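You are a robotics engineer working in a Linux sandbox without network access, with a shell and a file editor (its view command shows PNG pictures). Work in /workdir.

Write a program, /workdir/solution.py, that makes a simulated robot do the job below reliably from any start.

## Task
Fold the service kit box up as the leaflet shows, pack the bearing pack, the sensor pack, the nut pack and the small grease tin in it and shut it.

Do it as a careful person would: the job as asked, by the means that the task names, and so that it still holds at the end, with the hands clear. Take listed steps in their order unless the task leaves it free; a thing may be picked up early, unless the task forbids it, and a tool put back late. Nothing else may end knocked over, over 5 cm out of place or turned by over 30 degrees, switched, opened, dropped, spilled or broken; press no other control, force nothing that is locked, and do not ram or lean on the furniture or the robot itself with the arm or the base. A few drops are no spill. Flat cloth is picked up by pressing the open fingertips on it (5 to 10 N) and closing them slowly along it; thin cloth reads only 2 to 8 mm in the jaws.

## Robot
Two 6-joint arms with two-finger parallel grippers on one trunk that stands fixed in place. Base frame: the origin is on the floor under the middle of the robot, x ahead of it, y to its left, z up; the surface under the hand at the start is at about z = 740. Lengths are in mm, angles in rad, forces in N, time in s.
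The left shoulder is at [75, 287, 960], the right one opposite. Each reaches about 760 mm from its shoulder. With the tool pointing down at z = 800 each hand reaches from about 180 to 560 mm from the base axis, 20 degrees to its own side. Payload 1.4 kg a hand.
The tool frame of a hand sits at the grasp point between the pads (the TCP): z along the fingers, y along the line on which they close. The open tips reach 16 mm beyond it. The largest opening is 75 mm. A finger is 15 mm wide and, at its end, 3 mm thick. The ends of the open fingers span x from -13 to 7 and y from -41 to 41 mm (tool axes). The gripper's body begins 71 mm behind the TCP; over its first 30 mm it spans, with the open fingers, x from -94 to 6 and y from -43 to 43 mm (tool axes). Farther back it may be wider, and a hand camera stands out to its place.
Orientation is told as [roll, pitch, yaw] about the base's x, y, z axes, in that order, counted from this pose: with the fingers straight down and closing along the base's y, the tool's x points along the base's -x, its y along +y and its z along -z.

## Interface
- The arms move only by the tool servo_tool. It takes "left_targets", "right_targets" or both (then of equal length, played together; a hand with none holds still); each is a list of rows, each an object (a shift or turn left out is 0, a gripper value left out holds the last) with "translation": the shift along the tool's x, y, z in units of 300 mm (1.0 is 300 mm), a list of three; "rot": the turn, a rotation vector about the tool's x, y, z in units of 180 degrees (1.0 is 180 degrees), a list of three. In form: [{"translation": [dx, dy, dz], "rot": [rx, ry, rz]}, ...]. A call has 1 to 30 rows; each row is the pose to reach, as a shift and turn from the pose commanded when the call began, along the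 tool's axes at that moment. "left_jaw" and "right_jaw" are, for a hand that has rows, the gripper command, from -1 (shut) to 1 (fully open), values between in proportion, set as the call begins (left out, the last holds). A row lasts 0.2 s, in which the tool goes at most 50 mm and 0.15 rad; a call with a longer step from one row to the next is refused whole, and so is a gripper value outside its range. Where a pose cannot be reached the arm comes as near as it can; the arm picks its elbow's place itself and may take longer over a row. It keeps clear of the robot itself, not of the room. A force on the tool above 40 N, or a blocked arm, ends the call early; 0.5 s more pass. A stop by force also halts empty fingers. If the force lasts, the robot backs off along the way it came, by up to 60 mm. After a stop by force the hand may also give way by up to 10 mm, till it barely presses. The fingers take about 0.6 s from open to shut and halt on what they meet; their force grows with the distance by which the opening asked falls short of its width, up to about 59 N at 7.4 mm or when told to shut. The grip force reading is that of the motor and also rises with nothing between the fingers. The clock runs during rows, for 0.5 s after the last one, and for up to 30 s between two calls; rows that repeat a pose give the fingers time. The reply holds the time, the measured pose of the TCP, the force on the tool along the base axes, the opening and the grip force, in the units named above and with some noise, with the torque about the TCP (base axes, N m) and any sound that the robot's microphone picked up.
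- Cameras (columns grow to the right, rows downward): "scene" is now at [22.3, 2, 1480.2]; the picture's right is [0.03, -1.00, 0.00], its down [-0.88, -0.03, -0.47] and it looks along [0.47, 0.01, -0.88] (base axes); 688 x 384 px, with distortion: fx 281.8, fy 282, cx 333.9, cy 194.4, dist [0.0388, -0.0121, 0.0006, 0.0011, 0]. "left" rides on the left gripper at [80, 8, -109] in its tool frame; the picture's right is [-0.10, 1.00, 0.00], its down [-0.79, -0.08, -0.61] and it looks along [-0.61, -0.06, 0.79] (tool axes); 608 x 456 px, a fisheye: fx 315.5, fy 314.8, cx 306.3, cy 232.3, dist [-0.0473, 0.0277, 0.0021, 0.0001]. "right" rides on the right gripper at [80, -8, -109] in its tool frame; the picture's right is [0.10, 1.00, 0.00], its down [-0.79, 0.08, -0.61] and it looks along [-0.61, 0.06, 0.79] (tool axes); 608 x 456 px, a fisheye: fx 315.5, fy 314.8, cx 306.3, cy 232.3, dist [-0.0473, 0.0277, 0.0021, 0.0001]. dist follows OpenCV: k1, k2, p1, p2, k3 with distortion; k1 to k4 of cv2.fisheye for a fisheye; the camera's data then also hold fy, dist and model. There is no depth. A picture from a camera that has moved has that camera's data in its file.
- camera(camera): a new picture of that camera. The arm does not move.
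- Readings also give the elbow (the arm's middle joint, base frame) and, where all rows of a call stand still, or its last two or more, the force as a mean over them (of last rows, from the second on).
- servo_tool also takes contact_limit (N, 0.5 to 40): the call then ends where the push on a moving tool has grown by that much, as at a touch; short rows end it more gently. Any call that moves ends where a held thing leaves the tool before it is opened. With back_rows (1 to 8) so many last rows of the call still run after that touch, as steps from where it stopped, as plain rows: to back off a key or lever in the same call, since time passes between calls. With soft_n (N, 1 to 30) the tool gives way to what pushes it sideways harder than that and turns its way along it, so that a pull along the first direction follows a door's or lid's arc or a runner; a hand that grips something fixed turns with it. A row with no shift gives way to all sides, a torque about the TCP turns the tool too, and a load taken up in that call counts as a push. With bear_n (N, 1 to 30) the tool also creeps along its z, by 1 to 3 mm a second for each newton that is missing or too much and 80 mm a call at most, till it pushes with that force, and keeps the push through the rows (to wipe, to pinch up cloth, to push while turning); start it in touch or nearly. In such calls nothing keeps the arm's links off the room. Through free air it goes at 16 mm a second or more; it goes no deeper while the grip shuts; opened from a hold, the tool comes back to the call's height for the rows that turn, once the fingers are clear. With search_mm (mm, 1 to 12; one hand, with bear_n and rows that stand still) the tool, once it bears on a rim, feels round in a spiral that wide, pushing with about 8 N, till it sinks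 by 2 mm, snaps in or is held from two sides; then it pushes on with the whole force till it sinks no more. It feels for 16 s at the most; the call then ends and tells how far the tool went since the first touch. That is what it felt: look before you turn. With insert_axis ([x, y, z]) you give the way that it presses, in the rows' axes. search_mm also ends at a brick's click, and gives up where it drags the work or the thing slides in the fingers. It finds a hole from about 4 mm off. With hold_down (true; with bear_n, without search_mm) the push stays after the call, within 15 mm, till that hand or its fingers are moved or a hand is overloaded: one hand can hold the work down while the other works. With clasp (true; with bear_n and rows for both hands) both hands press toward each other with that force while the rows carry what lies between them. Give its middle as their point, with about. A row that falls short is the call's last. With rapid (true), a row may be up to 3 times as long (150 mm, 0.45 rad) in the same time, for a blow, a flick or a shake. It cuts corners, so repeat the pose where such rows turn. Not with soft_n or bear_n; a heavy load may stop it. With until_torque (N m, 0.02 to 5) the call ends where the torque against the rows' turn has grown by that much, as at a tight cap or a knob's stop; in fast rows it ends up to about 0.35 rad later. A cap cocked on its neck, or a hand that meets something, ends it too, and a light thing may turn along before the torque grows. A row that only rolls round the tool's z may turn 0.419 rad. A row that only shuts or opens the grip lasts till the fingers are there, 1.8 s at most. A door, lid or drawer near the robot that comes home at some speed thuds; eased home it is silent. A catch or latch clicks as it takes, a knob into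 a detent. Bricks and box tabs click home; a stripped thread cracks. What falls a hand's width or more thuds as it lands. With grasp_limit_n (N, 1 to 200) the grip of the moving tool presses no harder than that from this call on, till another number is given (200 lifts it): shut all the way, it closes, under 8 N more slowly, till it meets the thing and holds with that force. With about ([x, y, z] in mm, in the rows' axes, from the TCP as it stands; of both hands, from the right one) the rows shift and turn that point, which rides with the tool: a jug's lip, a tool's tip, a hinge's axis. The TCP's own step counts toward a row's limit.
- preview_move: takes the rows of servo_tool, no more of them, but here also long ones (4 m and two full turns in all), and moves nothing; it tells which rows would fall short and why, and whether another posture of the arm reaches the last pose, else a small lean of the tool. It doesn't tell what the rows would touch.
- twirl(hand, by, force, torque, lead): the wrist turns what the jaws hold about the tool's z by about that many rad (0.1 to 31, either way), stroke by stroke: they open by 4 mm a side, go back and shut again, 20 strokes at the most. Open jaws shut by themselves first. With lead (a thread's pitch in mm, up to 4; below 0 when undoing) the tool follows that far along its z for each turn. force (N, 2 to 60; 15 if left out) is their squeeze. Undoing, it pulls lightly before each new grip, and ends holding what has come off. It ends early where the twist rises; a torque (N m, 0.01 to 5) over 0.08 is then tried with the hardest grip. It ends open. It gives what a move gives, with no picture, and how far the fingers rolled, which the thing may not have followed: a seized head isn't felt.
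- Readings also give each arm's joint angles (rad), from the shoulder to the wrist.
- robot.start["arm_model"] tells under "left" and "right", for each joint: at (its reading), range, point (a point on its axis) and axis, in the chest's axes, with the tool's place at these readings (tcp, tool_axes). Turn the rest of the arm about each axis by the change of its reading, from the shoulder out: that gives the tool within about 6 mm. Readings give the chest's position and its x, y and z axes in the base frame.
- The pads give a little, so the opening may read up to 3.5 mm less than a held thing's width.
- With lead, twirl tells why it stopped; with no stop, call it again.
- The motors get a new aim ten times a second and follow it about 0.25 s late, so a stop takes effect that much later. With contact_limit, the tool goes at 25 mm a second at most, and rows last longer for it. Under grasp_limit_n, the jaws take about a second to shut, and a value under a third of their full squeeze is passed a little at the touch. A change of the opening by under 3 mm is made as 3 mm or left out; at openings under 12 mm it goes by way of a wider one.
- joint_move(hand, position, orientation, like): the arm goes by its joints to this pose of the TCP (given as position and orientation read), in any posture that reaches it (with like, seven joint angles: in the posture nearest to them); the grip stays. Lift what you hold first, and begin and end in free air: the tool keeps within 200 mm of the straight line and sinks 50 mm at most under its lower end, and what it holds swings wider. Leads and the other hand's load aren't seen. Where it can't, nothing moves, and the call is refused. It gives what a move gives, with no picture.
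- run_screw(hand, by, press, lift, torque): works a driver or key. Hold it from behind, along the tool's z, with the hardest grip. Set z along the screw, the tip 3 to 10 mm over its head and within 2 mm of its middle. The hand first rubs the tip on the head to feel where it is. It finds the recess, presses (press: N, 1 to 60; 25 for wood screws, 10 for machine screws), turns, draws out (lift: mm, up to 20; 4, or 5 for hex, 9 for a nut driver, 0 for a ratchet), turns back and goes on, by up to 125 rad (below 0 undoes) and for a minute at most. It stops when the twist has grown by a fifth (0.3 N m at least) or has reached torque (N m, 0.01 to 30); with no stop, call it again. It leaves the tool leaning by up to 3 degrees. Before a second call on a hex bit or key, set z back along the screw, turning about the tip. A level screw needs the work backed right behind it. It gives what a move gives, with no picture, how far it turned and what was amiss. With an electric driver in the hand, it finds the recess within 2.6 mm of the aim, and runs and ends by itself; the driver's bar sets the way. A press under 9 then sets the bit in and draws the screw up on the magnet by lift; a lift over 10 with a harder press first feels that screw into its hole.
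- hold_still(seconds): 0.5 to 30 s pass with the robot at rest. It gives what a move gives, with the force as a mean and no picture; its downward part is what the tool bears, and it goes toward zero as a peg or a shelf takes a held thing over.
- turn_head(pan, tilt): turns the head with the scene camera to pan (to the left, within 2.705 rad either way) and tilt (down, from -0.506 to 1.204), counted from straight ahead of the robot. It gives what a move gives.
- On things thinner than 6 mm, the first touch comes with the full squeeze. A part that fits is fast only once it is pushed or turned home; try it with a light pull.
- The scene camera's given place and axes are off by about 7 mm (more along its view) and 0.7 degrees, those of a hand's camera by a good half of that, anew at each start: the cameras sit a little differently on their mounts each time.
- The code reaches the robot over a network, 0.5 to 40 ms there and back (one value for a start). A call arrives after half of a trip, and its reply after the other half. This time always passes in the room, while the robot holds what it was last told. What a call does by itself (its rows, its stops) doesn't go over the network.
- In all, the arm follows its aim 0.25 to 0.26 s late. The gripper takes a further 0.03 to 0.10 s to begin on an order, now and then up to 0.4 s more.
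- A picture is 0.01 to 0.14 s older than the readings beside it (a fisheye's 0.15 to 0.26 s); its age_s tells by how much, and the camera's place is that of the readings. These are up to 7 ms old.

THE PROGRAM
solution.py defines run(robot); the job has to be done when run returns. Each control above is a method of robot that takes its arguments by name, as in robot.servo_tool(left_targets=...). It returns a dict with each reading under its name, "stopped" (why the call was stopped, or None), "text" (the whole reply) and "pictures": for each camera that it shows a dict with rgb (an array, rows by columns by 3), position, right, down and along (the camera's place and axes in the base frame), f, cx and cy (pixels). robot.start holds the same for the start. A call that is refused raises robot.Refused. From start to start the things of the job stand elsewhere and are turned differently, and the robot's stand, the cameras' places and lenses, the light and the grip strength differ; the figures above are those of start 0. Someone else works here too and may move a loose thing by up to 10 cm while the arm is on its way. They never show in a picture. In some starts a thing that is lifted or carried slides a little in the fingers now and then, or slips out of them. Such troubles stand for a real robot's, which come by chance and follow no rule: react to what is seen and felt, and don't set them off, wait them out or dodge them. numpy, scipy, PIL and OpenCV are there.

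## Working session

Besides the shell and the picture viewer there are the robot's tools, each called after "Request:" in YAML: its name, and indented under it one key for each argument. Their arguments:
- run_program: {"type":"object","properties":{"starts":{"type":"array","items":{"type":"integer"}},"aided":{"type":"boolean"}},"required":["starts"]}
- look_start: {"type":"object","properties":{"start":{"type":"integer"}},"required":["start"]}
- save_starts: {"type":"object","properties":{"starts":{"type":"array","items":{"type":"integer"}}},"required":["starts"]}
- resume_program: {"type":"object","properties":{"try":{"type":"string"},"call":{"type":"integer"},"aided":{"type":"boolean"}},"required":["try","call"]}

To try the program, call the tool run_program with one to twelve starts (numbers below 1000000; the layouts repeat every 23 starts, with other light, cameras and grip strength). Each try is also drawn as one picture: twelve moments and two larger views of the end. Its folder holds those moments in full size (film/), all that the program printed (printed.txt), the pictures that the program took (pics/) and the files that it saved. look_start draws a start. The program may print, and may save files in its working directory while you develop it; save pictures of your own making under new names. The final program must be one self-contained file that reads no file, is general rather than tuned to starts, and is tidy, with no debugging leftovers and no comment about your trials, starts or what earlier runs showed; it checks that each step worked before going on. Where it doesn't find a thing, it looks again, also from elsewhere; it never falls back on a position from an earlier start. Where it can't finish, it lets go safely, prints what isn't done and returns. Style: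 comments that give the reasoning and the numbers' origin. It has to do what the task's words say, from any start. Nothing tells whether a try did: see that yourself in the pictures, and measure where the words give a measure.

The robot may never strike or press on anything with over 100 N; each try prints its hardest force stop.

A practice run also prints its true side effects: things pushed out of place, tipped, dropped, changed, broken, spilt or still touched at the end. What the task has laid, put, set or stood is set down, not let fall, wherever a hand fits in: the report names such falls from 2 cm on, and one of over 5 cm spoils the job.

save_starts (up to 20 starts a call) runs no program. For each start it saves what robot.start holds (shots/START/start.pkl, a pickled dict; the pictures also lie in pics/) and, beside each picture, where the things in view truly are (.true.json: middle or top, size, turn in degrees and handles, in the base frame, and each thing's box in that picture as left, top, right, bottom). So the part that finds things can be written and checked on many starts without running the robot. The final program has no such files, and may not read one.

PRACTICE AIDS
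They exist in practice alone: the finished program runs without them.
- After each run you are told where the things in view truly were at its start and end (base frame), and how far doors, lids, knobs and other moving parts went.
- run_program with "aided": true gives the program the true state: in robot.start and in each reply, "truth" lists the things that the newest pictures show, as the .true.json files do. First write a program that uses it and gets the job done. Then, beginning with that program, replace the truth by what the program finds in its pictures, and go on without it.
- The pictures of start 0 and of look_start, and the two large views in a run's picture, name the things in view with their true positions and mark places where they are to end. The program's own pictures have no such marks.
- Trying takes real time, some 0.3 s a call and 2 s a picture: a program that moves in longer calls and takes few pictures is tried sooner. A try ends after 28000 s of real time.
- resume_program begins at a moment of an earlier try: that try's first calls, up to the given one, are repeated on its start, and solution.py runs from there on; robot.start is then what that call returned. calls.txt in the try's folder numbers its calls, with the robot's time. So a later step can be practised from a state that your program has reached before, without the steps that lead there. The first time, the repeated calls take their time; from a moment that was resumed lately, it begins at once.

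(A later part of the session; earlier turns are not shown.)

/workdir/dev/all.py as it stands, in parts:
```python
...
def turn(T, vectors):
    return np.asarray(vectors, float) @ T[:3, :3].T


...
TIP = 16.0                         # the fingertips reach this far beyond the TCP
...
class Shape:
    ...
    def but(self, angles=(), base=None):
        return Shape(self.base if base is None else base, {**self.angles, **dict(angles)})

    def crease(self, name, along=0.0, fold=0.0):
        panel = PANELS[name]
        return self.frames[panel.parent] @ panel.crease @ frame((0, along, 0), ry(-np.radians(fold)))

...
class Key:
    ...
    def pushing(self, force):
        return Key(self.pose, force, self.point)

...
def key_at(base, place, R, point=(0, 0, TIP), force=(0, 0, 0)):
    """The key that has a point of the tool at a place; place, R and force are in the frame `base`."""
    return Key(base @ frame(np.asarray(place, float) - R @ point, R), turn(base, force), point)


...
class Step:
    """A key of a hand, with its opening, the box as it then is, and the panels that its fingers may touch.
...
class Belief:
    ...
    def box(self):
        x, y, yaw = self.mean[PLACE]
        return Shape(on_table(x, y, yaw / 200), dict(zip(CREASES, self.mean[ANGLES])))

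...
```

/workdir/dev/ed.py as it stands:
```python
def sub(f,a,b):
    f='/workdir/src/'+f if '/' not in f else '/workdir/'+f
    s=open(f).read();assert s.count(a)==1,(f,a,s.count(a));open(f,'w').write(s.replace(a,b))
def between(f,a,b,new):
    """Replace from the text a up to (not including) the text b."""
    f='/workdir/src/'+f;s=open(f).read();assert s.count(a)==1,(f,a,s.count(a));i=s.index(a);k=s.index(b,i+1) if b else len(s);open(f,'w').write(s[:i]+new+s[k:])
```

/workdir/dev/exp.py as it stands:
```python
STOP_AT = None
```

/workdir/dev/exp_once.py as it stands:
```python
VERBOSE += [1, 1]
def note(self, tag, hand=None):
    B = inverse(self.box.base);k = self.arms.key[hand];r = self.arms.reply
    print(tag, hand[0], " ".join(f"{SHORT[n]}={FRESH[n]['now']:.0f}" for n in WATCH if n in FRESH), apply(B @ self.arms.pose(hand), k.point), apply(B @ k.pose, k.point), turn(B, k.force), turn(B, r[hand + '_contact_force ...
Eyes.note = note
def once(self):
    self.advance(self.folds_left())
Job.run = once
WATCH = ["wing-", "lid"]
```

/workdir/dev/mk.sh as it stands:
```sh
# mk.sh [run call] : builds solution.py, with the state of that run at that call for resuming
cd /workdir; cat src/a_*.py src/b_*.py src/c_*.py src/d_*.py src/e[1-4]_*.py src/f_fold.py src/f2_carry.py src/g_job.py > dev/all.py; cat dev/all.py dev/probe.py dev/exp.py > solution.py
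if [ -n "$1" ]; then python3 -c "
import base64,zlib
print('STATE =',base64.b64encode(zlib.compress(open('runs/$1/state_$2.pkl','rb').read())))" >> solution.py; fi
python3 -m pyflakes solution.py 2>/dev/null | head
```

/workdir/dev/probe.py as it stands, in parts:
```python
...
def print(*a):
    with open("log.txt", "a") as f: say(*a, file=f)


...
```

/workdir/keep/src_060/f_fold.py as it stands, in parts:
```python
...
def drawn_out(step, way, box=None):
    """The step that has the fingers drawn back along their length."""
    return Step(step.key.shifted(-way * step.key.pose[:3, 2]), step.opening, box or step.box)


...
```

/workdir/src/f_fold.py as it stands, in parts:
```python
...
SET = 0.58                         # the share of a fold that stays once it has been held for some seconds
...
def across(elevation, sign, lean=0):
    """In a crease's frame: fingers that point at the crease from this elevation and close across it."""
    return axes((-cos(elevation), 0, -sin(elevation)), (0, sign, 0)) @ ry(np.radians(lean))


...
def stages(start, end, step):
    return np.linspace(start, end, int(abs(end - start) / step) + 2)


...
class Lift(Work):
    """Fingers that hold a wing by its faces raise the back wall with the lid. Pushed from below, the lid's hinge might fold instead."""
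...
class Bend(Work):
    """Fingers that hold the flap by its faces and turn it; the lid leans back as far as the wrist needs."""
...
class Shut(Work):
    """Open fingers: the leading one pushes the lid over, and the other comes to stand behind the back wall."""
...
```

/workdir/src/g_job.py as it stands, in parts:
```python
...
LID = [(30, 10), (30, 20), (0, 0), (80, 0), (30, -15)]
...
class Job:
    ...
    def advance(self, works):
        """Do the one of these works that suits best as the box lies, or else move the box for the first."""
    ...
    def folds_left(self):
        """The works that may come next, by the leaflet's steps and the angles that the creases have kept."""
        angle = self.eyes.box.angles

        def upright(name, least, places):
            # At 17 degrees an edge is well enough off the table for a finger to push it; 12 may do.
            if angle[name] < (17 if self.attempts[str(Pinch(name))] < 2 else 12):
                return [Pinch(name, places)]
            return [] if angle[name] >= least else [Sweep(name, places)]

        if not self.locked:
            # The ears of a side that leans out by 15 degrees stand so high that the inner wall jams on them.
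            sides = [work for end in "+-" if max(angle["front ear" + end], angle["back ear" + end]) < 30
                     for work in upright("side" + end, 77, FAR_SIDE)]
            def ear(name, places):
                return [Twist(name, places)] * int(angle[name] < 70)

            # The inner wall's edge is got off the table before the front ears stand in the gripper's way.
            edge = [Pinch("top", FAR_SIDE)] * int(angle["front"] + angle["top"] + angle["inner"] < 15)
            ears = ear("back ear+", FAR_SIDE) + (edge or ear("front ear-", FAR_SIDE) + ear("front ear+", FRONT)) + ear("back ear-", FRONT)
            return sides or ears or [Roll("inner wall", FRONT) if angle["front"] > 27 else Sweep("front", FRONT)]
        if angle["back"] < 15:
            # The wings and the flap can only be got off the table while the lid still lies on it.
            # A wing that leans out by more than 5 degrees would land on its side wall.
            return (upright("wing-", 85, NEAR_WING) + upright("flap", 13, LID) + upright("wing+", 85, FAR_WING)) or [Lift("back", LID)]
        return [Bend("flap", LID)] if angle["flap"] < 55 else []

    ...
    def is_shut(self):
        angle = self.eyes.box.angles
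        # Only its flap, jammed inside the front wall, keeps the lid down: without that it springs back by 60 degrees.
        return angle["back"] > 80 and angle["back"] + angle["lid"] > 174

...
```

```bash
cd /workdir/dev; cat > _e.py <<'EOF'
from ed import *
between('f_fold.py','''class Lift(Work):''','''class Bend(Work):''','''class Lift(Work):
    """Fingers that hold a wing by its faces raise the back wall with the lid. Pushed from below, the lid's hinge might fold instead."""
    # The pull tips the tray unless it is held down well away from its front.
    spots = [("floor", cost, (x, y)) for cost, y in ((0, 25), (4, -10)) for x in (0, -45)]

    def options(self, eyes, box):
        return [((70 - top) / 2 + (slip - 15) / 4 + inward / 3, (top, slip, inward)) for top, slip, inward in product((70, 60, 50), (15, 35), (0, 18))]

    def plan(self, box, top, slip, inward):
        start, wing = box.angles["back"], "wing+"          # the far wing leaves the other hand more room

        def step(angle, opening, pull=0, **manner):
            share = (angle - start) / (top - start)
            shape = box.but({"back": angle, wing: box.angles[wing] + share * inward})
            # The card may swivel between the pads; 51 degrees is as far as the camera lets the fingers lean over the lid.
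            R = across(0, 1, slip * (1 - share) - 51)
            key = key_at(shape.crease(wing, -12, shape.angles[wing]), (30, 0, 0), R, (-3, 0, TIP - 10))
            # Drawn away from its hinge as well, the lid stays in line with the wall.
            return Step(key.pushing(turn(shape.crease("lid"), (pull, 0, pull))), opening, shape, [wing], **manner)

        steps = [step(start, 30, exact=True), step(start, 3, grip=30)] + [step(angle, 3, 3, grip=30, spin=15) for angle in stages(start, top, 15)[1:]]
        steps[-1].hold = 12
        steps += [step(angle, 3, grip=30, spin=15) for angle in stages(top, SET * top, 15)[1:]] + [step(SET * top, 26)]
        return [drawn_out(steps[0], 50)] + steps + [drawn_out(steps[-1], 55)]

    def outcome(self, box):
        return {"back": (33, 15), "lid": (box.angles["lid"] + 4, 15)}


''')
EOF
python3 _e.py; cp exp_once.py exp.py; echo 'WATCH=["back","lid","wing+"]' >> exp.py; sh mk.sh 083_start30 439; cat ../src/e4_eyes.py
```

```text
# ---------------------------------------------------------------- looking

# Creases that may fold instead of one before them, and the degrees which that one then lacks for each of theirs.
CHAINS = {"lid": ("back", 0.75), "inner": ("front", 0.45)}


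class Eyes:
    """What is known of the scene, kept up to date from pictures."""

    def __init__(self, robot):
        self.robot, self.belief = robot, Belief()
        self.arms = Arms(robot, self.errors)
        self.items = {name: Item(name) for name in ITEMS}
        self.to_leaflet = self.from_edge = np.full(MAP.shape[:2], 1000.0)
        self.doubts, self.fixed, self.lost, self.pictures = {}, set(), False, []
        self.table_colours, self.joints = defaultdict(list), {}
        for camera, data in robot.start["pictures"].items():
            picture = Picture(camera, data, self.table_colours[camera])
            if camera in HANDS:
                self.belief.mount[camera] = camera_mount(picture, read_pose(robot.start, camera), self.arms.opening(camera))
                self.joints[camera] = self.arms.joints(camera)
        self.box = self.belief.box()

    def errors(self, hand):
        return self.belief.mean[ERRORS[hand]]

    @contextmanager
    def without(self, *items):
        """For planning: these items are no obstacles, as they are the ones to be moved."""
        poses = [item.pose for item in items]
        for item in items:
            item.pose = None
        yield
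        for item, pose in zip(items, poses):
            item.pose = pose

    def other_gaps(self, balls):
        gaps = np.hypot(on_map(self.to_leaflet, balls), np.maximum(balls[:, 2] - TABLE - LEAFLET_HEIGHT, 0)) - balls[:, 3] - 8
        low = balls[:, 2] - balls[:, 3] < TABLE + ITEM_HEIGHT + 25
        for item in self.items.values() if low.any() else ():
            if item.pose is not None:
                gaps[low] = np.minimum(gaps[low], item.gaps(balls[low]))
        return gaps

    def picture(self, camera):
        picture = Picture(camera, self.robot.camera(camera=camera)["pictures"][camera], self.table_colours[camera])
        slots = ERRORS[camera]
        if camera in HANDS:
            # What the arm's model misses changes with the posture: the tool's nudge may wander as the arm moves.
            picture.joints = self.arms.joints(camera)
            self.belief.loosen(slice(slots.stop - 6, slots.stop), 0.3 + min(np.linalg.norm(picture.joints - self.joints[camera]), 1) * 0.7)
            self.joints[camera] = picture.joints
        else:
            self.belief.loosen(slots, 0.1)
        picture.pose = self.belief.camera(picture, self.belief.mean)
        for hand in HANDS:
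            picture.hide(arm_balls(hand, self.arms.joints(hand), self.arms.opening(hand), self.arms.pose(hand)))
        return picture

    def survey(self):
        """Find the flat blank, the table and the leaflet from above; False if the blank is not seen."""
        picture = self.picture("scene")
        blank = patches(from_above(picture, picture.card, CARD) > 0.5)
        if not blank:
            return False
        # The blank's area has its middle 51 mm from the floor's.
        middle = MAP[blank[0]].mean(0)
        tries, fits = [], []
        for yaw in np.radians(np.arange(0, 360, 30)):
            place = np.append(middle - rz(yaw)[:2, 1] * 51, 200 * yaw)
            shift, score = locate(self.box.but(base=on_table(*place[:2], yaw)), [picture], (30, 30, 52), (7, 7, 7))
            tries.append((score, place + shift))
        # Turned end for end the blank covers nearly the same area: its outline decides.
        for _, place in sorted(tries, key=lambda entry: -entry[0])[:4]:
            belief = self.belief.copy()
            belief.assume(PLACE, place, (8, 8, 8))
            found = belief.align(picture, {})[1]
            fits.append((found.mean() if len(found) > 60 else 0, belief))
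        share, belief = max(fits, key=lambda entry: entry[0])
        if share < 0.85:
            return False
        self.belief, picture.pose = belief, belief.camera(picture, belief.mean)
        self.box = self.belief.box()
        return self.map_table(picture)

    def map_table(self, picture):
        green = from_above(picture, picture.has_hue("table", 0.25) & (picture.light > 70)) > 0.5
        top = np.zeros(MAP.shape[:2], np.uint8)
        parts = [part for part in patches(green) if part.sum() > 500]
        if not parts:
            return False
        cv2.fillConvexPoly(top, cv2.convexHull(np.argwhere(np.any(parts, 0))[:, ::-1].astype(np.int32)), 1)
        self.from_edge = distance_to(1 - top) - distance_to(top)
        # Whatever else is large on the table is taken to stand upright on all the table that it hides.
        other = (top > 0) & ~green & (distance_to(footprint(self.box)) > 12) & (from_above(picture, picture.seen) > 0.5)
        other = cv2.morphologyEx(other.astype(np.uint8), cv2.MORPH_OPEN, cv2.getStructuringElement(cv2.MORPH_ELLIPSE, (21, 21)))
        self.to_leaflet = distance_to(other) - 10
        self.find_items(picture, self.items.values())
        return True

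    def find_items(self, picture, items, within=np.inf):
        """Note where the picture shows these items, within so many mm of where they were; gives those seen."""
        seen, base = [], inverse(self.box.base)
        inside = (abs(MAP @ base[:2, :2].T + base[:2, 3]) < (85, 68)).all(2) & (self.box.angles["front"] > 80)
        for item in items:
            allowed = (self.from_edge > -10) & (self.to_leaflet > 0)
            if item.pose is not None:
                allowed &= np.linalg.norm(MAP - item.pose[:2, 3], axis=2) < within
            for cells, height in ((allowed & ~inside, 0), (allowed & inside, CARD)):
                pose = item.find(picture, cells, height) if cells.any() and item not in seen else None
                if pose is not None:
                    item.pose, item.packed = pose, on_map(inside, pose[None, :2, 3])[0] > 0.5
                    seen.append(item)
        return seen

    def expect(self, angles, base=None):
        """The box has been touched: it may have shifted, and these creases are now at about (angle, spread).

        With a spread over 5 the angle is in doubt and has to be searched for; 0 tells that a crease is locked for good.
        """
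        self.pictures = []
        self.belief.loosen(ANGLES, [2 * (self.box.angles[name] > 6 and name not in self.fixed) for name in CREASES])          # what lies flat stays flat
        if base is not None:
            self.belief.assume(PLACE, (*base[:2, 3], 200 * np.arctan2(base[1, 0], base[0, 0])), 7)
        self.belief.loosen(PLACE, (3, 3, 5))
        for name, (angle, spread) in angles.items():
            self.belief.assume([ANGLES.start + CREASES.index(name)], angle, np.clip(spread, 1, 4))
            self.doubts.pop(name, None)
            if spread > 5:
                self.doubts[name] = angle, spread
            elif not spread:
                self.fixed.add(name)
        self.box = self.belief.box()

    def agrees(self, picture, belief, more_doubts=()):
        """Adopt the belief, fitted to the picture, if the outline is mostly there; None if too little of it is in view.

        A panel whose outline is missing while the rest fits has its crease put in doubt.
        """
        doubts = {**self.doubts, **dict(more_doubts)}
        for _ in range(2):
            fitted = belief.copy()
            panels, found = fitted.align(picture, doubts)
            self.last = panels, found  # DEV
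            missing = [name for i, name in enumerate(CREASES, 1)
                       if name not in self.fixed and np.sum(panels == i) >= 8 and found[panels == i].mean() < 0.3]
            if not missing or found.mean() < 0.45:
                break
            doubts.update({name: (self.box.angles[name], 15) for name in missing})
        if len(found) >= 15 and found.mean() > 0.65:
            self.belief, self.box, self.doubts = fitted, fitted.box(), doubts
            return True
        picture.pose = self.belief.camera(picture, self.belief.mean)
        return None if len(found) < 15 else False

    def glance(self, camera):
        """Take a picture as the camera stands, and learn from it."""
        picture = self.picture(camera)
        self.belief.loosen(PLACE, 0.5)
        before = self.belief.copy()
        verdict = self.agrees(picture, before)
        if verdict is False:
            moved = before.copy()
            moved.assume(PLACE, moved.mean[PLACE] + locate(self.box, [picture], (112, 112, 120), (17, 17, 9))[0], (5, 5, 8))
            # The head sees enough of the box to find it even when all its loose panels have swung elsewhere.
            loose = {name: (angle, 20) for name, angle in self.box.angles.items() if angle > 6 and name not in self.fixed}
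            for belief, doubts in [(moved, {})] + [(before, loose), (moved, loose)] * (camera == "scene" and self.lost):
                if self.agrees(picture, belief, doubts):
                    verdict, before, self.pictures = True, belief, []
                    break
        self.lost = self.lost if verdict is None else not verdict
        if verdict is not False:
            self.pictures = self.pictures[-6:] + [picture]
        if verdict is not False and self.doubts:
            for name in [name for name in CREASES if name in self.doubts]:
                self.read_angle(name, before)
            if verdict:
                self.agrees(picture, before)
        return picture

    def read_angle(self, name, also):
        """Try all angles of a crease on the last pictures; the doubt ends when two or more leave only one."""
        guess, spread = self.doubts[name]
        angles = np.arange(max(guess - 4 * spread, -40 if "ear" in name else -4), min(guess + 4 * spread, 115), 3.0)          # no crease keeps more
        first, lack = CHAINS.get(name, (name, 0))
        tries = np.array([(angle, share * (self.box.angles[name] - angle)) for share in {0, lack} for angle in angles])
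        tries = tries[self.box.angles[first] + tries[:, 1] > -4 - 40 * (first == name)]

        def folds(angle, change):
            return {first: self.box.angles[first] + change, name: angle}

        shapes = [self.box.but(folds(*row)) for row in tries]
        cost = np.log1p((((tries - (guess, 0)) / (spread, 10)) ** 2).sum(1))
        for picture in self.pictures:
            picture.pose = self.belief.camera(picture, self.belief.mean)
            cost += misfit(self.box, first, shapes, picture) / 0.4
        odds = np.exp(cost.min() - cost)
        near = abs(tries - tries[cost.argmin()]).max(1) < 7
        for crease, angle in folds(*odds[near] @ tries[near] / odds[near].sum()).items():
            for belief in (self.belief, also):
                belief.assume([ANGLES.start + CREASES.index(crease)], angle, 3)
        self.box = self.belief.box()
        if odds[near].sum() > 0.97 * odds.sum() and len(self.pictures) > 1:
            del self.doubts[name]
```

Request:
resume_program:
  try: "083_start30"
  call: 439
  aided: true

```text
start 30: the program ran to its end; ended at 1265 s after 34 calls; force stops 0; side effects: none; picture: runs/084_start30/film.png
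truly, at the start (base frame, mm): service kit box middle [470.0, 299.0, 741.0], turned 151.0 degrees; bearing pack middle [414.0, -43.0, 749.0], turned 100.0 degrees; service kit box inside top [470.0, 298.0, 743.0], turned 151.0 degrees; sensor pack middle [543.0, -199.0, 749.0], turned 92.0 degrees; nut pack middle [719.0, -43.0, 749.0], turned -148.0 degrees; small grease tin middle [559.0, -50.0, 749.0], turned 99.0 degrees; service kit box right lid wing middle [278.0, 175.0, 741.0], turned to 0.0 degrees (shut 90.0, open 0.0); service kit box right back ear middle [319.0, 268.0, 741.0], turned to 0.0 degrees (shut 90.0, open 0.0); service kit box lid middle [373.0, 126.0, 741.0], turned to -0.0 degrees (shut 90.0, open 0.0); service kit box back wall middle [420.0, 210.0, 741.0], turned to -0.0 degrees (shut 90.0, open 0.0); service kit box lid flap middle [327.0, 45.0, 741.0], turned to 0.0 degrees (shut 90.0, open 0.0); service kit box right side middle [368.0, 357.0, 741.0], turned to 0.0 degrees (shut 90.0, open 0.0); service kit box left lid wing middle [464.0, 71.0, 741.0], turned to 0.0 degrees (shut 90.0, open 0.0); service kit box left back ear middle [522.0, 153.0, 741.0], turned to 0.0 degrees (shut 90.0, open 0.0); service kit box left side middle [573.0, 242.0, 741.0], turned to -0.0 degrees (shut 90.0, open 0.0); service kit box right front ear middle [419.0, 446.0, 741.0], turned to -0.0 degrees (shut 90.0, open 0.0)
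truly, at the end (base frame, mm): service kit box middle [396.0, -6.0, 741.0], turned 1.0 degrees; bearing pack middle [410.0, -219.0, 749.0], turned -179.0 degrees; service kit box inside top [396.0, -4.0, 743.0], turned 1.0 degrees; sensor pack middle [543.0, -199.0, 749.0], turned 92.0 degrees; nut pack middle [719.0, -43.0, 749.0], turned -148.0 degrees; small grease tin middle [633.0, -89.0, 749.0], turned 94.0 degrees; service kit box left side middle [304.0, -7.0, 767.0], turned to 89.0 degrees (shut 90.0, open 0.0); service kit box right lid wing middle [482.0, 186.0, 797.0], turned to 87.6 degrees (shut 90.0, open 0.0); service kit box left front ear middle [334.0, -80.0, 768.0], turned to 89.6 degrees (shut 90.0, open 0.0); service kit box wall top middle [397.0, -80.0, 793.0], turned to 78.5 degrees (shut 90.0, open 0.0); service kit box inner wall middle [397.0, -76.0, 769.0], turned to 100.5 degrees (shut 90.0, open 0.0); service kit box left back ear middle [332.0, 69.0, 767.0], turned to 84.3 degrees (shut 90.0, open 0.0); service kit box front wall middle [397.0, -83.0, 767.0], turned to 89.6 degrees (shut 90.0, open 0.0); service kit box lid middle [394.0, 188.0, 777.0], turned to -1.9 degrees (shut 90.0, open 0.0); service kit box right back ear middle [459.0, 69.0, 768.0], turned to 87.4 degrees (shut 90.0, open 0.0); service kit box back wall middle [395.0, 95.0, 749.0], turned to 18.2 degrees (shut 90.0, open 0.0)
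truly, parts that move: service kit box right lid wing turns from 90 (shut) to 0 (open) degrees: 0 at the start, 0 to 155.2 on the way, 87.6 at the end; service kit box right back ear turns from 90 (shut) to 0 (open) degrees: 0 at the start, -39.7 to 149.6 on the way, 87.4 at the end; service kit box lid turns from 90 (shut) to 0 (open) degrees: -0 at the start, -7.5 to 3.4 on the way, -1.9 at the end; service kit box back wall turns from 90 (shut) to 0 (open) degrees: -0 at the start, -3.7 to 46.4 on the way, 18.2 at the end; service kit box lid flap turns from 90 (shut) to 0 (open) degrees: 0 at the start, 0 to 42.4 on the way, 20.9 at the end; service kit box right side turns from 90 (shut) to 0 (open) degrees: 0 at the start, 0 to 151.3 on the way, 88.8 at the end; service kit box left lid wing turns from 90 (shut) to 0 (open) degrees: 0 at the start, 0 to 158.8 on the way, 95 at the end; service kit box left back ear turns from 90 (shut) to 0 (open) degrees: 0 at the start, -3.4 to 141.6 on the way, 84.3 at the end
DONE
end call 473 1265s real 70s cpu 5s
```

```bash
cd /workdir; cut -c1-170 runs/084_start30/log.txt
```

```text
-- advance call 439 1204s real 0s box [404.2  -4.    0.7]
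== lift of the back: left 20 [50, 15, 0] (-45, 25) call 439
step 0 r b=-0 l=0 [-63.4  -3.   59.3] [-61.6  -2.9  60.3] [0. 0. 0.] [ 1.2  0.1 -0.4] 0.0
step 1 r b=-0 l=0 [-43.8  25.8   8.2] [-45.  25.  10.] [0. 0. 0.] [0.4 0.5 0.5] 0.0
step 2 r b=0 l=-0 [-43.2  25.9   6.2] [-45.  25.   6.] [0. 0. 0.] [-1.2 -1.9  2.8] 0.0
step 3 r b=0 l=-0 [-43.2  25.9   5.7] [-45.  25.   2.] [0. 0. 0.] [-2.4 -2.2  8.8] 0.0
step 4 r b=0 l=-0 [-44.1  24.5   5. ] [-45.  25.   4.] [  0.   0. -10.] [0.3 1.3 8.3] 0.0
step 5 r b=0 l=-0 [-44.   19.9   3.3] [-45.  25.   4.] [  0.   0. -20.] [-1.5 -1.  18.5] 0.0
step 6 r b=0 l=-0 [-44.6  20.6   3.4] [-45.  25.   4.] [  0.   0. -20.] [-0.9 -1.  18.4] 0.0
step 7 r b=0 l=-0 [-44.6  20.6   3.4] [-45.  25.   4.] [  0.   0. -20.] [-0.4 -0.4 18.7] 0.0
step 8 r b=0 l=-0 [-44.6  20.6   3.4] [-45.  25.   4.] [  0.   0. -20.] [-1.  -1.3 18.4] 0.0
step 9 r b=0 l=-0 [-44.6  20.6   3.4] [-45.  25.   4.] [  0.   0. -20.] [-1.3 -0.7 17.5] 0.0
step 0 l b=0 l=-0 w+=88 [ 85.8 217.6  68.4] [ 89.1 216.3  72.4] [0. 0. 0.] [-2.4 -0.9  0.1] 30.1
step 1 l b=0 l=-0 w+=88 [ 82.8 190.7  27.2] [ 87.9 187.   31.9] [0. 0. 0.] [-0.7  1.1  0. ] 30.1
exact l b=0 l=-0 w+=88 [ 87.5 186.4  29.1] [ 87.9 187.   31.9] [0. 0. 0.] [ 0.1  0.1 -0.5] 30.1
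step 2 l b=0 l=-0 w+=88 [ 88.7 185.3  31.3] [ 87.9 187.   31.9] [0. 0. 0.] [ 1.1  1.4 -1.1] 2.4
step 3 l b=13 l=-3 w+=88 [ 88.6 179.3  52.3] [ 87.9 177.9  54.9] [0.  2.3 3.6] [-2.6 -0.2 -4.4] 2.4
step 4 l b=24 l=-4 w+=88 [ 87.7 168.   69. ] [ 87.9 164.   75.4] [0.  1.4 4. ] [-1.5  0.3 -6.6] 2.4
step 5 l b=34 l=-4 w+=88 [ 87.5 154.   83.4] [ 87.9 146.1  92.4] [-0.   0.5  4.2] [-0.1  2.1 -3.2] 2.4
step 6 l b=46 l=-8 w+=87 [ 87.8 137.3  97.2] [ 87.9 125.  105.2] [ 0.  -0.4  4.2] [-1.   2.8 -5.1] 2.4
held l b=46 l=-7 w+=87 [ 87.8 137.2  97.3] [ 87.9 125.  105.2] [ 0.  -0.4  4.2] [-0.8  3.  -3.4] 2.4
step 7 l b=36 l=-5 w+=87 [ 88.  151.4  85.6] [ 87.9 143.1  94.6] [0. 0. 0.] [ 1.5  2.1 -1. ] 2.4
step 8 l b=27 l=-5 w+=88 [ 87.9 163.4  73.8] [ 87.9 159.   81. ] [0. 0. 0.] [ 0.5  1.  -0.8] 2.4
step 9 l b=18 l=-2 w+=88 [ 86.8 158.8  75.9] [ 87.9 159.   81. ] [0. 0. 0.] [ 0.4 -0.6  0.7] 26.2
step 10 l b=18 l=-2 w+=88 [ 90.3 168.6 131.6] [ 89.1 174.1 133.8] [0. 0. 0.] [ 1.1 -0.7  0.4] 26.2
  #3 r 1265s 57/61 d[0.9 1.8 0.2] e[7 -1 -1] b=19?(18) l=-3?(-2)
  #4 l 1265s 43/44 d[-1.1 -1.4 -0.4] e[8 0 -1] b=17(18) l=0(-2)
```

```bash
cd /workdir/dev; cat > _e.py <<'EOF'
from ed import *
sub('f_fold.py','''((70 - top) / 2 + (slip - 15) / 4''','''(70 - top + (slip - 15) / 4''')
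sub('f_fold.py','''(pull, 0, pull))), opening''','''(pull / 3, 0, pull))), opening''')
sub('f_fold.py','''[step(angle, 3, 3, grip=30, spin=15) for angle in stages(start, top, 15)[1:]]
        steps[-1].hold = 12
''','''[step(angle, 3, 4, grip=30, spin=15) for angle in stages(start, top, 15)[1:]]
        steps[-1].exact, steps[-1].hold = True, 12
''')
sub('f_fold.py','''{"back": (33, 15), "lid": (box.angles["lid"] + 4, 15)}''','''{"back": (28, 15), "lid": (box.angles["lid"], 12)}''')
sub('g_job.py','''        if angle["back"] < 15:
''','''        if angle["flap"] > 55:
            return []
        if angle["back"] < 13:
''')
sub('g_job.py','''        return [Bend("flap", LID)] if angle["flap"] < 55 else []''','''        return [Bend("flap", LID)]''')
EOF
python3 _e.py; cp exp_once.py exp.py; cat >> exp.py <<'EOF'
WATCH=["back","lid","flap"]
def once(self):
    self.advance(self.folds_left()); VERBOSE.clear()
    while self.folds_left(): self.advance(self.folds_left())
    for _ in range(3):
        if not self.is_shut(): self.advance([Shut("lid", LID)])
Job.run = once
EOF
sh mk.sh 083_start30 439
```

```text
(no output)
```

Request:
resume_program:
  try: "083_start30"
  call: 439
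  aided: true

```text
start 30: the program ran to its end; ended at 1414 s after 140 calls; force stops 0; side effects: none; picture: runs/085_start30/film.png
truly, at the start (base frame, mm): service kit box middle [470.0, 299.0, 741.0], turned 151.0 degrees; bearing pack middle [414.0, -43.0, 749.0], turned 100.0 degrees; service kit box inside top [470.0, 298.0, 743.0], turned 151.0 degrees; sensor pack middle [543.0, -199.0, 749.0], turned 92.0 degrees; nut pack middle [719.0, -43.0, 749.0], turned -148.0 degrees; small grease tin middle [559.0, -50.0, 749.0], turned 99.0 degrees; service kit box right lid wing middle [278.0, 175.0, 741.0], turned to 0.0 degrees (shut 90.0, open 0.0); service kit box right back ear middle [319.0, 268.0, 741.0], turned to 0.0 degrees (shut 90.0, open 0.0); service kit box lid middle [373.0, 126.0, 741.0], turned to -0.0 degrees (shut 90.0, open 0.0); service kit box back wall middle [420.0, 210.0, 741.0], turned to -0.0 degrees (shut 90.0, open 0.0); service kit box lid flap middle [327.0, 45.0, 741.0], turned to 0.0 degrees (shut 90.0, open 0.0); service kit box right side middle [368.0, 357.0, 741.0], turned to 0.0 degrees (shut 90.0, open 0.0); service kit box left lid wing middle [464.0, 71.0, 741.0], turned to 0.0 degrees (shut 90.0, open 0.0); service kit box left back ear middle [522.0, 153.0, 741.0], turned to 0.0 degrees (shut 90.0, open 0.0); service kit box left side middle [573.0, 242.0, 741.0], turned to -0.0 degrees (shut 90.0, open 0.0); service kit box right front ear middle [419.0, 446.0, 741.0], turned to -0.0 degrees (shut 90.0, open 0.0)
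truly, at the end (base frame, mm): service kit box middle [396.0, -11.0, 742.0], turned 0.0 degrees; bearing pack middle [410.0, -219.0, 749.0], turned -179.0 degrees; sensor pack middle [543.0, -199.0, 749.0], turned 92.0 degrees; nut pack middle [719.0, -43.0, 749.0], turned -148.0 degrees; small grease tin middle [633.0, -89.0, 749.0], turned 94.0 degrees; service kit box back wall middle [396.0, 66.0, 767.0], turned to 87.7 degrees (shut 90.0, open 0.0); service kit box lid middle [396.0, -4.0, 789.0], turned to 94.9 degrees (shut 90.0, open 0.0); service kit box left back ear middle [333.0, 62.0, 767.0], turned to 89.6 degrees (shut 90.0, open 0.0); service kit box wall top middle [397.0, -85.0, 793.0], turned to 78.4 degrees (shut 90.0, open 0.0); service kit box left lid wing middle [311.0, -7.0, 770.0], turned to 94.3 degrees (shut 90.0, open 0.0); service kit box front wall middle [397.0, -88.0, 767.0], turned to 89.6 degrees (shut 90.0, open 0.0); service kit box left side middle [305.0, -12.0, 767.0], turned to 89.7 degrees (shut 90.0, open 0.0); service kit box right side middle [488.0, -11.0, 767.0], turned to 89.7 degrees (shut 90.0, open 0.0); service kit box inner wall middle [397.0, -81.0, 769.0], turned to 100.6 degrees (shut 90.0, open 0.0); service kit box left front ear middle [335.0, -85.0, 767.0], turned to 89.6 degrees (shut 90.0, open 0.0)
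truly, parts that move: service kit box right lid wing turns from 90 (shut) to 0 (open) degrees: 0 at the start, 0 to 88.4 on the way, 88 at the end; service kit box right back ear turns from 90 (shut) to 0 (open) degrees: 0 at the start, 0 to 91.1 on the way, 89.8 at the end; service kit box lid turns from 90 (shut) to 0 (open) degrees: -0 at the start, -10.4 to 94.9 on the way, 94.9 at the end; service kit box back wall turns from 90 (shut) to 0 (open) degrees: -0 at the start, -0 to 90.5 on the way, 87.7 at the end; service kit box lid flap turns from 90 (shut) to 0 (open) degrees: 0 at the start, 0 to 117.8 on the way, 84.8 at the end; service kit box right side turns from 90 (shut) to 0 (open) degrees: 0 at the start, 0 to 89.7 on the way, 89.7 at the end; service kit box left lid wing turns from 90 (shut) to 0 (open) degrees: 0 at the start, 0 to 95 on the way, 94.3 at the end; service kit box left back ear turns from 90 (shut) to 0 (open) degrees: 0 at the start, 0 to 91 on the way, 89.6 at the end
DONE
end call 579 1413s real 264s cpu 11s
```

```bash
cd /workdir; grep -v "^step . r" runs/085_start30/log.txt | cut -c1-170 
```

```text
-- advance call 439 1204s real 0s box [404.2  -4.    0.7]
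== lift of the back: left 10 [50, 15, 0] (-45, 25) call 439
step 0 l b=0 l=-0 fl=21 [ 86.8 217.   68.4] [ 89.2 216.3  72.4] [0. 0. 0.] [-0.8  0.1 -0.5] 30.1
step 1 l b=0 l=-0 fl=21 [ 82.8 190.5  26.4] [ 87.9 187.   31.9] [0. 0. 0.] [-1.2 -0.7  0.9] 30.1
exact l b=0 l=-0 fl=21 [ 89.4 186.4  31.8] [ 87.9 187.   31.9] [0. 0. 0.] [ 0.6 -0.1  0. ] 30.1
step 2 l b=0 l=-0 fl=21 [ 88.8 185.4  31.9] [ 87.9 187.   31.9] [0. 0. 0.] [-0.2 -0.4 -0.1] 2.4
step 3 l b=13 l=-3 fl=21 [ 88.3 177.7  52.6] [ 87.9 177.9  54.9] [-0.   0.4  4.2] [-2.4 -0.5 -4.4] 2.4
step 4 l b=25 l=-5 fl=21 [ 88.1 166.2  70.9] [ 87.9 164.   75.4] [-0.  -0.5  4.2] [-1.   2.1 -4. ] 2.4
step 5 l b=36 l=-6 fl=21 [ 88.  152.3  85.5] [ 87.9 146.1  92.4] [-0.  -1.4  4. ] [-0.9  2.6 -3.9] 2.4
step 6 l b=48 l=-9 fl=21 [ 88.1 134.9  98.4] [ 87.9 125.  105.2] [ 0.  -2.2  3.6] [ 0.2  4.2 -3.6] 2.4
exact l b=52 l=-10 fl=21 [ 88.5 128.3 103.1] [ 87.9 125.  105.2] [ 0.  -2.2  3.6] [ 0.9  4.9 -4.7] 2.4
held l b=52 l=-10 fl=21 [ 88.4 128.  102.8] [ 87.9 125.  105.2] [ 0.  -2.2  3.6] [ 1.8  2.5 -3.9] 2.4
step 7 l b=42 l=-8 fl=21 [ 88.6 143.9  92.3] [ 87.9 143.1  94.6] [0. 0. 0.] [ 3.   0.4 -1.7] 2.4
step 8 l b=33 l=-6 fl=21 [ 88.8 157.2  81.6] [ 87.9 159.   81. ] [0. 0. 0.] [-0.3  1.8 -1.7] 2.4
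step 9 l b=21 l=-2 fl=21 [ 87.2 150.6  82.8] [ 87.9 159.   81. ] [0. 0. 0.] [ 0.9 -0.1 -0.8] 26.2
step 10 l b=21 l=-2 fl=21 [ 91.1 160.8 141.3] [ 89.2 174.1 133.8] [0. 0. 0.] [-0.4  0.2 -0.6] 26.2
  #3 r 1270s 62/64 d[ 0.7  1.6 -0.1] e[7 0 0] b=21?(21) l=-2?(-2)
  #4 l 1270s 41/42 d[-0.8 -1.1 -0.2] e[8 1 -0] b=23(21) l=-4(-2)
-- advance call 476 1270s real 90s box [403.7  -6.1  -0. ]
== bend of the flap: left 41 [118, 45, 50, 1, 0] (0, 35) call 476
held l b=19 l=2 fl=118 [-53.9 250.2  77.6] [-50.  248.5  77. ] [0. 0. 0.] [-0.6  1.4  0.3] 2.1
  #7 r 1316s 66/66 d[-0.2 -0.5  0.1] e[9 1 0] b=20? fl=65?(69)
  #8 l 1316s 126/137 d[ 1.1 -0.4  1. ] e[8 2 0] b=21 fl=68(69)
-- advance call 493 1316s real 142s box [404.5  -4.3   0.5]
== shut of the lid: left 38 [1, 0] 0 call 493
  #11 r 1360s 90/93 d[1.2 0.8 0.1] e[7 1 0] be-=81(90)
  #12 r 1362s 76/82 d[ 0.3 -1.1  0.1] e[6 2 0] be-=81(90)
in r b=90 l=71 fl=106 [ -0.1 -62.5  72.1] [ -0.  -61.9  73.9] [0. 0. 0.] [-0.  -2.   0.4] 0.0
in r b=88 l=78 fl=101 [ -0.7 -64.5  62.6] [ -0.  -63.2  64.2] [0. 0. 0.] [ 0.2 -2.7  0.2] 0.0
in r b=87 l=85 fl=92 [  0.3 -65.6  56.3] [ -0.  -64.8  57.4] [0. 0. 0.] [ 0.3 -3.7 -0.4] 0.0
  #13 r 1400s 112/115 d[-0.9  1.1  0.3] e[7 1 0] fl=91?(89) be-=81(89)
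  #14 r 1413s 85/86 d[-0.2  4.3 -0.1] e[7 2 1] l=91?(95) be-=81(90)
  #15 l 1413s 115/115 d[-1.2 -0.5  0.3] e[8 2 1] l=92(95)
```

```bash
cd /workdir; cut -c1-200 runs/083_start27/log.txt | head -40; cd dev; cp exp_once.py exp.py; echo 'WATCH=["side+","side-"]' >> exp.py; sh mk.sh 083_start27 27
```

```text
-- advance call 15 31s real 26s box [430.8 186.9  12.5]
== pinch of the side+: left 29 [0, -1, 0, 38] None call 15
STOP stopped in row 5 (left hand): the force on the tool passed its limit at 40 N (the readings are from after the stop); the commanded pose is now the measured one []
pinch of the side+: the hand was stopped
  #8 l 56s 40/40 d[ 3.7 -1.5 -0.8] e[4 -0 1] s+=2?(4)
  #9 s 56s 127/127 e[3 -1 0] s+=5(4)
-- advance call 27 56s real 51s box [426.7 186.3  12.3]
== pinch of the side+: left 21 [0, -1, 0, 33] None call 27
excess 6
held 88s call 37 s+=0 | l [ 78.9  10.8 -15.7] want [86.5  0.   1.5] F [ 3.4 -1.9 11.9] w 0.0 28.7
  #11 l 92s 55/58 d[ 2.   1.4 -0.1] e[7 -2 0] s+=2?(4)
  #12 s 92s 118/118 e[4 -2 -0] s+=4(4)
-- advance call 41 92s real 87s box [421.5 185.3  11.7]
== pinch of the side+: left 27 [0, -1, 0, 38] None call 41
excess 6
held 124s call 50  | l [ 73.7  13.8 -16.9] want [86.5 -0.   1.5] F [ 4.3 -0.8 12.5] w 0.0 13.8
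  #14 l 128s 54/56 d[ 3.   1.3 -0.3] e[6 -1 1] s+=2?(4)
  #15 s 128s 122/122 e[3 -1 0] s+=2(4)
-- advance call 54 128s real 120s box [415.7 184.2  11.1]
== pinch of the side+: left 24 [0, -1, 0, 38] None call 54
excess 6
held 161s call 63  | l [ 73.5  14.1 -16.6] want [86.5 -0.   1.5] F [ 3.7 -2.6 13.1] w 0.0 5.1
  #17 l 165s 55/57 d[ 2.8  1.6 -0.9] e[6 -3 0] s+=2?(4)
  #18 s 165s 120/120 e[4 -2 -0] s+=4(4)
-- advance call 67 165s real 159s box [410.5 183.2  10.7]
== pinch of the side+: left 29 [43, 1, 0, 38] None call 67
excess 2
held 202s call 77  | l [ 76.7  50.5 -16. ] want [86.5 43.2  1.5] F [ 6.1  1.7 15.1] w 0.0 39.3
  #20 l 206s 37/37 d[ 5.9  0.2 -0.5] e[6 1 -0] s+=-1?(4)
  #21 s 206s 108/108 e[3 -1 -0] s+=3(4)
-- advance call 81 206s real 197s box [402.2 181.1  10.8]
== pinch of the side+: left 36 [43, 1, 0, 38] None call 81
excess 5
held 240s call 90  | l [ 75.4  48.9 -15.1] want [86.5 43.2  1.5] F [ 4.3  0.5 12.9] w 0.0 5.3
  #23 l 244s 37/38 d[ 6.9 -0.2 -0.6] e[7 1 -0] s+=-1?(4)
  #24 s 244s 108/108 e[4 -0 0] s+=2(4)
-- advance call 94 244s real 230s box [392.9 178.6  11.2]
== pinch of the side+: left 36 [43, 1, 0, 33] None call 94
excess 4
held 275s call 103  | l [ 79.4  50.3 -13.3] want [86.5 43.2  1.5] F [ 5.   0.6 14.5] w 0.0 25.9
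```

Request:
resume_program:
  try: "083_start27"
  call: 27
  aided: true

```text
start 27: the program ran to its end; ended at 96 s after 18 calls; force stops 1, the hardest at 40 N; side effects: none; picture: runs/086_start27/film.png
truly, at the start (base frame, mm): service kit box middle [428.0, 188.0, 741.0], turned 13.0 degrees; bearing pack middle [408.0, -57.0, 749.0], turned 118.0 degrees; service kit box inside top [428.0, 190.0, 743.0], turned 13.0 degrees; sensor pack middle [380.0, -208.0, 749.0], turned -178.0 degrees; nut pack middle [541.0, -155.0, 749.0], turned -47.0 degrees; small grease tin middle [259.0, 4.0, 749.0], turned -108.0 degrees; service kit box left side middle [314.0, 162.0, 741.0], turned to 0.0 degrees (shut 90.0, open 0.0); service kit box left front ear middle [337.0, 62.0, 741.0], turned to -0.0 degrees (shut 90.0, open 0.0); service kit box inner wall middle [463.0, 32.0, 741.0], turned to -0.0 degrees (shut 90.0, open 0.0); service kit box left back ear middle [292.0, 261.0, 741.0], turned to 0.0 degrees (shut 90.0, open 0.0); service kit box wall top middle [457.0, 60.0, 741.0], turned to -0.0 degrees (shut 90.0, open 0.0); service kit box front wall middle [451.0, 88.0, 741.0], turned to -0.0 degrees (shut 90.0, open 0.0); service kit box back wall middle [406.0, 288.0, 741.0], turned to -0.0 degrees (shut 90.0, open 0.0); service kit box left lid wing middle [280.0, 362.0, 741.0], turned to 0.0 degrees (shut 90.0, open 0.0); service kit box right front ear middle [565.0, 114.0, 741.0], turned to -0.0 degrees (shut 90.0, open 0.0); service kit box right side middle [543.0, 214.0, 741.0], turned to 0.0 degrees (shut 90.0, open 0.0)
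truly, at the end (base frame, mm): service kit box middle [419.0, 187.0, 742.0], turned 12.0 degrees; bearing pack middle [408.0, -57.0, 749.0], turned 118.0 degrees; service kit box inside top [419.0, 188.0, 743.0], turned 12.0 degrees; sensor pack middle [380.0, -208.0, 749.0], turned -178.0 degrees; nut pack middle [541.0, -155.0, 749.0], turned -47.0 degrees; small grease tin middle [259.0, 4.0, 749.0], turned -108.0 degrees; service kit box right side middle [534.0, 211.0, 743.0], turned to 4.3 degrees (shut 90.0, open 0.0); service kit box right back ear middle [512.0, 311.0, 744.0], turned to 0.4 degrees (shut 90.0, open 0.0); service kit box back wall middle [398.0, 287.0, 742.0], turned to 0.0 degrees (shut 90.0, open 0.0); service kit box right front ear middle [555.0, 111.0, 744.0], turned to 0.2 degrees (shut 90.0, open 0.0); service kit box front wall middle [441.0, 87.0, 742.0], turned to 0.3 degrees (shut 90.0, open 0.0); service kit box wall top middle [447.0, 58.0, 742.0], turned to -0.0 degrees (shut 90.0, open 0.0); service kit box inner wall middle [453.0, 31.0, 742.0], turned to -0.0 degrees (shut 90.0, open 0.0); service kit box left side middle [305.0, 162.0, 742.0], turned to 0.0 degrees (shut 90.0, open 0.0); service kit box right lid wing middle [481.0, 407.0, 742.0], turned to 0.2 degrees (shut 90.0, open 0.0); service kit box left back ear middle [284.0, 262.0, 742.0], turned to 0.0 degrees (shut 90.0, open 0.0)
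truly, parts that move: service kit box left side turns from 90 (shut) to 0 (open) degrees: 0 at the start, 0 to 0 on the way, 0 at the end; service kit box left front ear turns from 90 (shut) to 0 (open) degrees: -0 at the start, -0 to -0 on the way, -0 at the end; service kit box inner wall turns from 90 (shut) to 0 (open) degrees: -0 at the start, -0 to -0 on the way, -0 at the end; service kit box left back ear turns from 90 (shut) to 0 (open) degrees: 0 at the start, 0 to 0 on the way, 0 at the end; service kit box wall top turns from 90 (shut) to 0 (open) degrees: -0 at the start, -0 to -0 on the way, -0 at the end; service kit box front wall turns from 90 (shut) to 0 (open) degrees: -0 at the start, -0 to 0.4 on the way, 0.3 at the end; service kit box back wall turns from 90 (shut) to 0 (open) degrees: -0 at the start, -0 to 0.1 on the way, 0 at the end; service kit box left lid wing turns from 90 (shut) to 0 (open) degrees: 0 at the start, 0 to 0 on the way, 0 at the end
DONE
end call 45 96s real 41s cpu 2s
```

```bash
cd /workdir; cat runs/086_start27/log.txt | cut -c1-200 
```

```text
-- advance call 27 56s real 0s box [426.7 186.3  12.3]
== pinch of the side+: left 29 [0, -1, 0, 38] None call 27
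step 0 l s+=4 s-=0 [76.5  6.1 31.8] [86.5 -0.  41.5] [0. 0. 0.] [-0.8  0.4 -0.4] 65.0
step 1 l s+=0 s-=0 [76.9  5.7 11.9] [86.5 -0.   8.5] [0. 0. 0.] [0.1 0.4 6.5] 65.0
step 2 l s+=0 s-=0 [76.6  5.2 11.5] [86.5 -0.   1.5] [ 0.  0. -1.] [-1.5  2.   9.6] 64.8
step 3 l s+=0 s-=0 [76.5  7.3  9. ] [86.5 -0.   1.5] [  0.   0. -14.] [-2.8  2.5 23.5] 64.5
excess 6
step 4 l s+=0 s-=0 [76.8  8.9  8.3] [86.5 -0.   1.5] [  0.    0.  -19.5] [-6.7  2.5 27.7] 64.2
step 5 l s+=0 s-=0 [69.3  8.6  7.2] [86.5 -0.   1.5] [ -8.1  -0.  -19.5] [ 2.4  1.  27.3] 65.0
step 6 l s+=0 [94.7  6.8  0.6] [86.5  0.   1.5] [ -8.1  -0.  -19.5] [ 2.4  2.4 21.9] 22.2
step 7 l s+=0 s-=0 [84.8  6.9 -5.3] [86.5 -0.   1.5] [ -8.1  -0.  -19.5] [ 7.3 -1.  19.1] 0.0
step 8 l s+=0 s-=0 [ 85.6   7.3 -12.3] [86.5 -0.   1.5] [ -4.5   0.  -19.5] [ 7.9 -1.4 12.3] 0.0
step 9 l s+=0 s-=0 [ 74.   13.3 -17.2] [86.5  0.   1.5] [  0.    0.  -19.5] [ 5.9 -1.3  9.7] 0.0
held l s+=0 s-=0 [ 73.6  13.  -17.2] [86.5  0.   1.5] [  0.    0.  -19.5] [ 3.2 -0.4 11.8] 0.0
step 10 l s+=4 s-=0 [101.4   7.8  11. ] [86.5  0.   1.5] [ 0.   0.  -3.5] [ 3.3 -0.4  4.8] 74.5
step 11 l s+=4 s-=0 [98.4  5.2 11.7] [86.5  0.   1.5] [0. 0. 0.] [1.5 0.2 1.2] 74.8
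step 12 l s+=4 s-=0 [45.7  6.9 32.2] [55.7 -0.  40.9] [0. 0. 0.] [ 1.   0.8 -1.3] 75.0
  #2 l 96s 54/57 d[ 1.   1.4 -0.2] e[7 -2 0] s+=2?(4)
  #3 s 96s 119/119 e[3 -2 -0] s+=4(4)
```

```bash
cd /workdir; cat dev/st.py; cat > dev/pn.py <<'EOF'
import re,sys,glob
for f in sorted(glob.glob(f'/workdir/runs/{sys.argv[1]}_*/log.txt')):
    s=open(f).read();o=[]
    for m in re.finditer(r'== pinch of the (\S+): (\w)\w+ (\S+) (\[.*?\])(.*?)(?=\n-- |\Z)',s,re.S):
        b=m.group(5);w=re.search(r'held.* w ([\d.]+)',b);x=re.search(r'excess (\d+)',b)
        a=re.findall(r' (?:%s)=(-?\d+)'%{'side+':r's\+','side-':'s-','top':'i','wing+':r'w\+','wing-':'w-','flap':'fl'}[m.group(1)],b)
        g=eval(m.group(4))
        o.append(f"{m.group(1)[0]}{m.group(1)[-1]}{m.group(2).upper()}{'ab'[g[1]<0]}{g[2] or ''}/{g[3]}:{'STOP' if 'STOP' in b else ''}{a[-1] if a else '?'}"+(f"w{float(w.group(1)):.0f}" if w else '')+(f"x{x.group(1)}" if x else ''))
    print(f.split('/')[-2][-2:],' '.join(o))
EOF
python3 dev/pn.py 083
```

```text
"""st.py regex key runs : for each such work, its merit, arguments and the angle afterwards"""
import sys,re,glob
for run in sorted(sum([glob.glob(f'/workdir/runs/{a}*') for a in sys.argv[2:]],[])):
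    t=open(run+'/log.txt').read();out=[]
    for b in re.split(r'\n(?=== )',t):
        m=re.match(r'== (\w+) of the ([\w +-]+): (\w)\w+ (-?\d+) (\[.*\]) .*call (\d+)',b)
        if m and re.search(sys.argv[1],b.split('\n')[0]):
            n=m[2];s='fl' if n=='flap' else 'i' if n=='top' else ''.join(w[0] for w in n.rstrip('+-').split())+n[len(n.rstrip('+-')):]
            v=re.findall(r'#.* '+re.escape(s)+r'=(-?\d+)\??(\(-?\d+\))?',b);ex=re.findall(r'excess (\d+)',b)
            out.append(f"{s}{m[3]}{m[4]}{m[5].replace(' ','').replace('0.','.')}{'x'+ex[0] if ex else ''}>{''.join(v[-1]) if v else '?'}")
    print(run[-2:],' '.join(out))
23 s-Lb/33:17w48x6 s-Lb/28:26w46x6 s+La-15/38:19w48x0 tpRb/33:11w0x0 tpRb/38:24w52 fpLa/38:22w40 w-Lb/28:7w0x4 w-Lb/33:18w38x2 w+La/38:21w40x0
24 s-Lb/33:17w47x3 s+La-15/38:17w46 s+La-15/38:30w46x1 tpRb/38:11w0x0 tpRb/38:30w48 fpLa/38:20w39x1 w-La/33:16w40x3 w-La/28:24w38x5 w+La/38:21w39x0
25 s-Lb/23:13w50x5 s-Lb/28:21w47x5 s+La/38:8w0x0 s+La/38:23w47 tpRb/33:16w53 tpRb-15/38:29w47x1 fpLa/38:20w40x0 w+Lb/38:21w33 w-Lb/28:14w39x4 w-Lb/23:20w39x5
26 s-La/28:12w47x1 s-La/28:21w46x3 s+La-15/38:15w46 s+La-15/38:30w44 tpRb/28:11w58 tpRb-15/38:25w45 fpLa/38:20w39 w-Lb/23:0w0x2 w-Lb/23:1w0 w+La/38:21w39 w-Lb/33:-1w0x2 w-Lb/28:11w39x2 w-La/23:18w39x4 w-Lb/23:7w38x2 w-Lb/28:9w39x1 w-La/28:20w39x6
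27 s+Lb/38:STOP5 s+Lb/33:4w0x6 s+Lb/38:2w0x6 s+Lb/38:4w0x6 s+La/38:3w0x2 s+La/38:2w0x5 s+La/33:2w0x4 s+La/38:5w0x5 s+La/38:?
28 s-Lb/33:10w0x4 s-La/28:21w48x5 s+La/38:17w47 tpRb/33:13w57 tpRb/33:20w52 fpLa/38:21w40 w-Lb/28:14w41x1 w-Lb/23:21w38x2 w+La/38:20w40
29 s+La/38:20w48 s-Lb/38:18w47 tpRb/28:18w61x0 tpRb-15/38:32w47 fpLa/38:20w40 w-La/33:16w40x1 w-La/28:21w39x3 w+La/38:20w39
30 s-La/38:17w47x1 s+La/33:18w48x5 tpLa/38:? tpLa/38:22w52 fpLa/38:21w39 w+La/38:21w40x0 w-La/33:-1w0x8 w-La/28:-1w0x8 w-La/33:0w0x9 w-Lb/38:21w39x7
31 s-Lb/33:16w48x6 s-Lb/28:25w46x8 s+La-15/38:20w47x0 tpRb/38:STOP22w53x1 fpLa/38:22w40x3 w-La/33:16w40x9 w-La/33:28w36x9 w+Lb/38:21w40x3
32 s+Lb/38:8w0 s-Lb/33:18w49x1 s+Lb/38:24w47x0 tpLb/38:11w52 tpLb/38:32w44 fpLa/38:21w39 w+Lb/38:23w42x0 w-Lb/33:0w0x0 w-Lb/33:13w35x1
33 s-La/23:8w48x1 s-La/23:16w47x1 s+La-15/38:8w0 s+La-15/38:23w46 tpRb-15/38:19w48 fpLa/38:20w39 w-Lb/23:11w40 w-Lb/23:18w39x0 w+La/38:21w39
34 s+La/38:8w0 s+La/38:23w47x0 s-Lb/38:20w47x2 tpRb/28:10w60 tpRb/28:8w50 tpRb/28:16w48 fpLa/38:20w40x1 w-Lb/28:14w38x3 w-Lb/23:11w36x4 w-La/23:18w39x2 w+La/38:21w39
```

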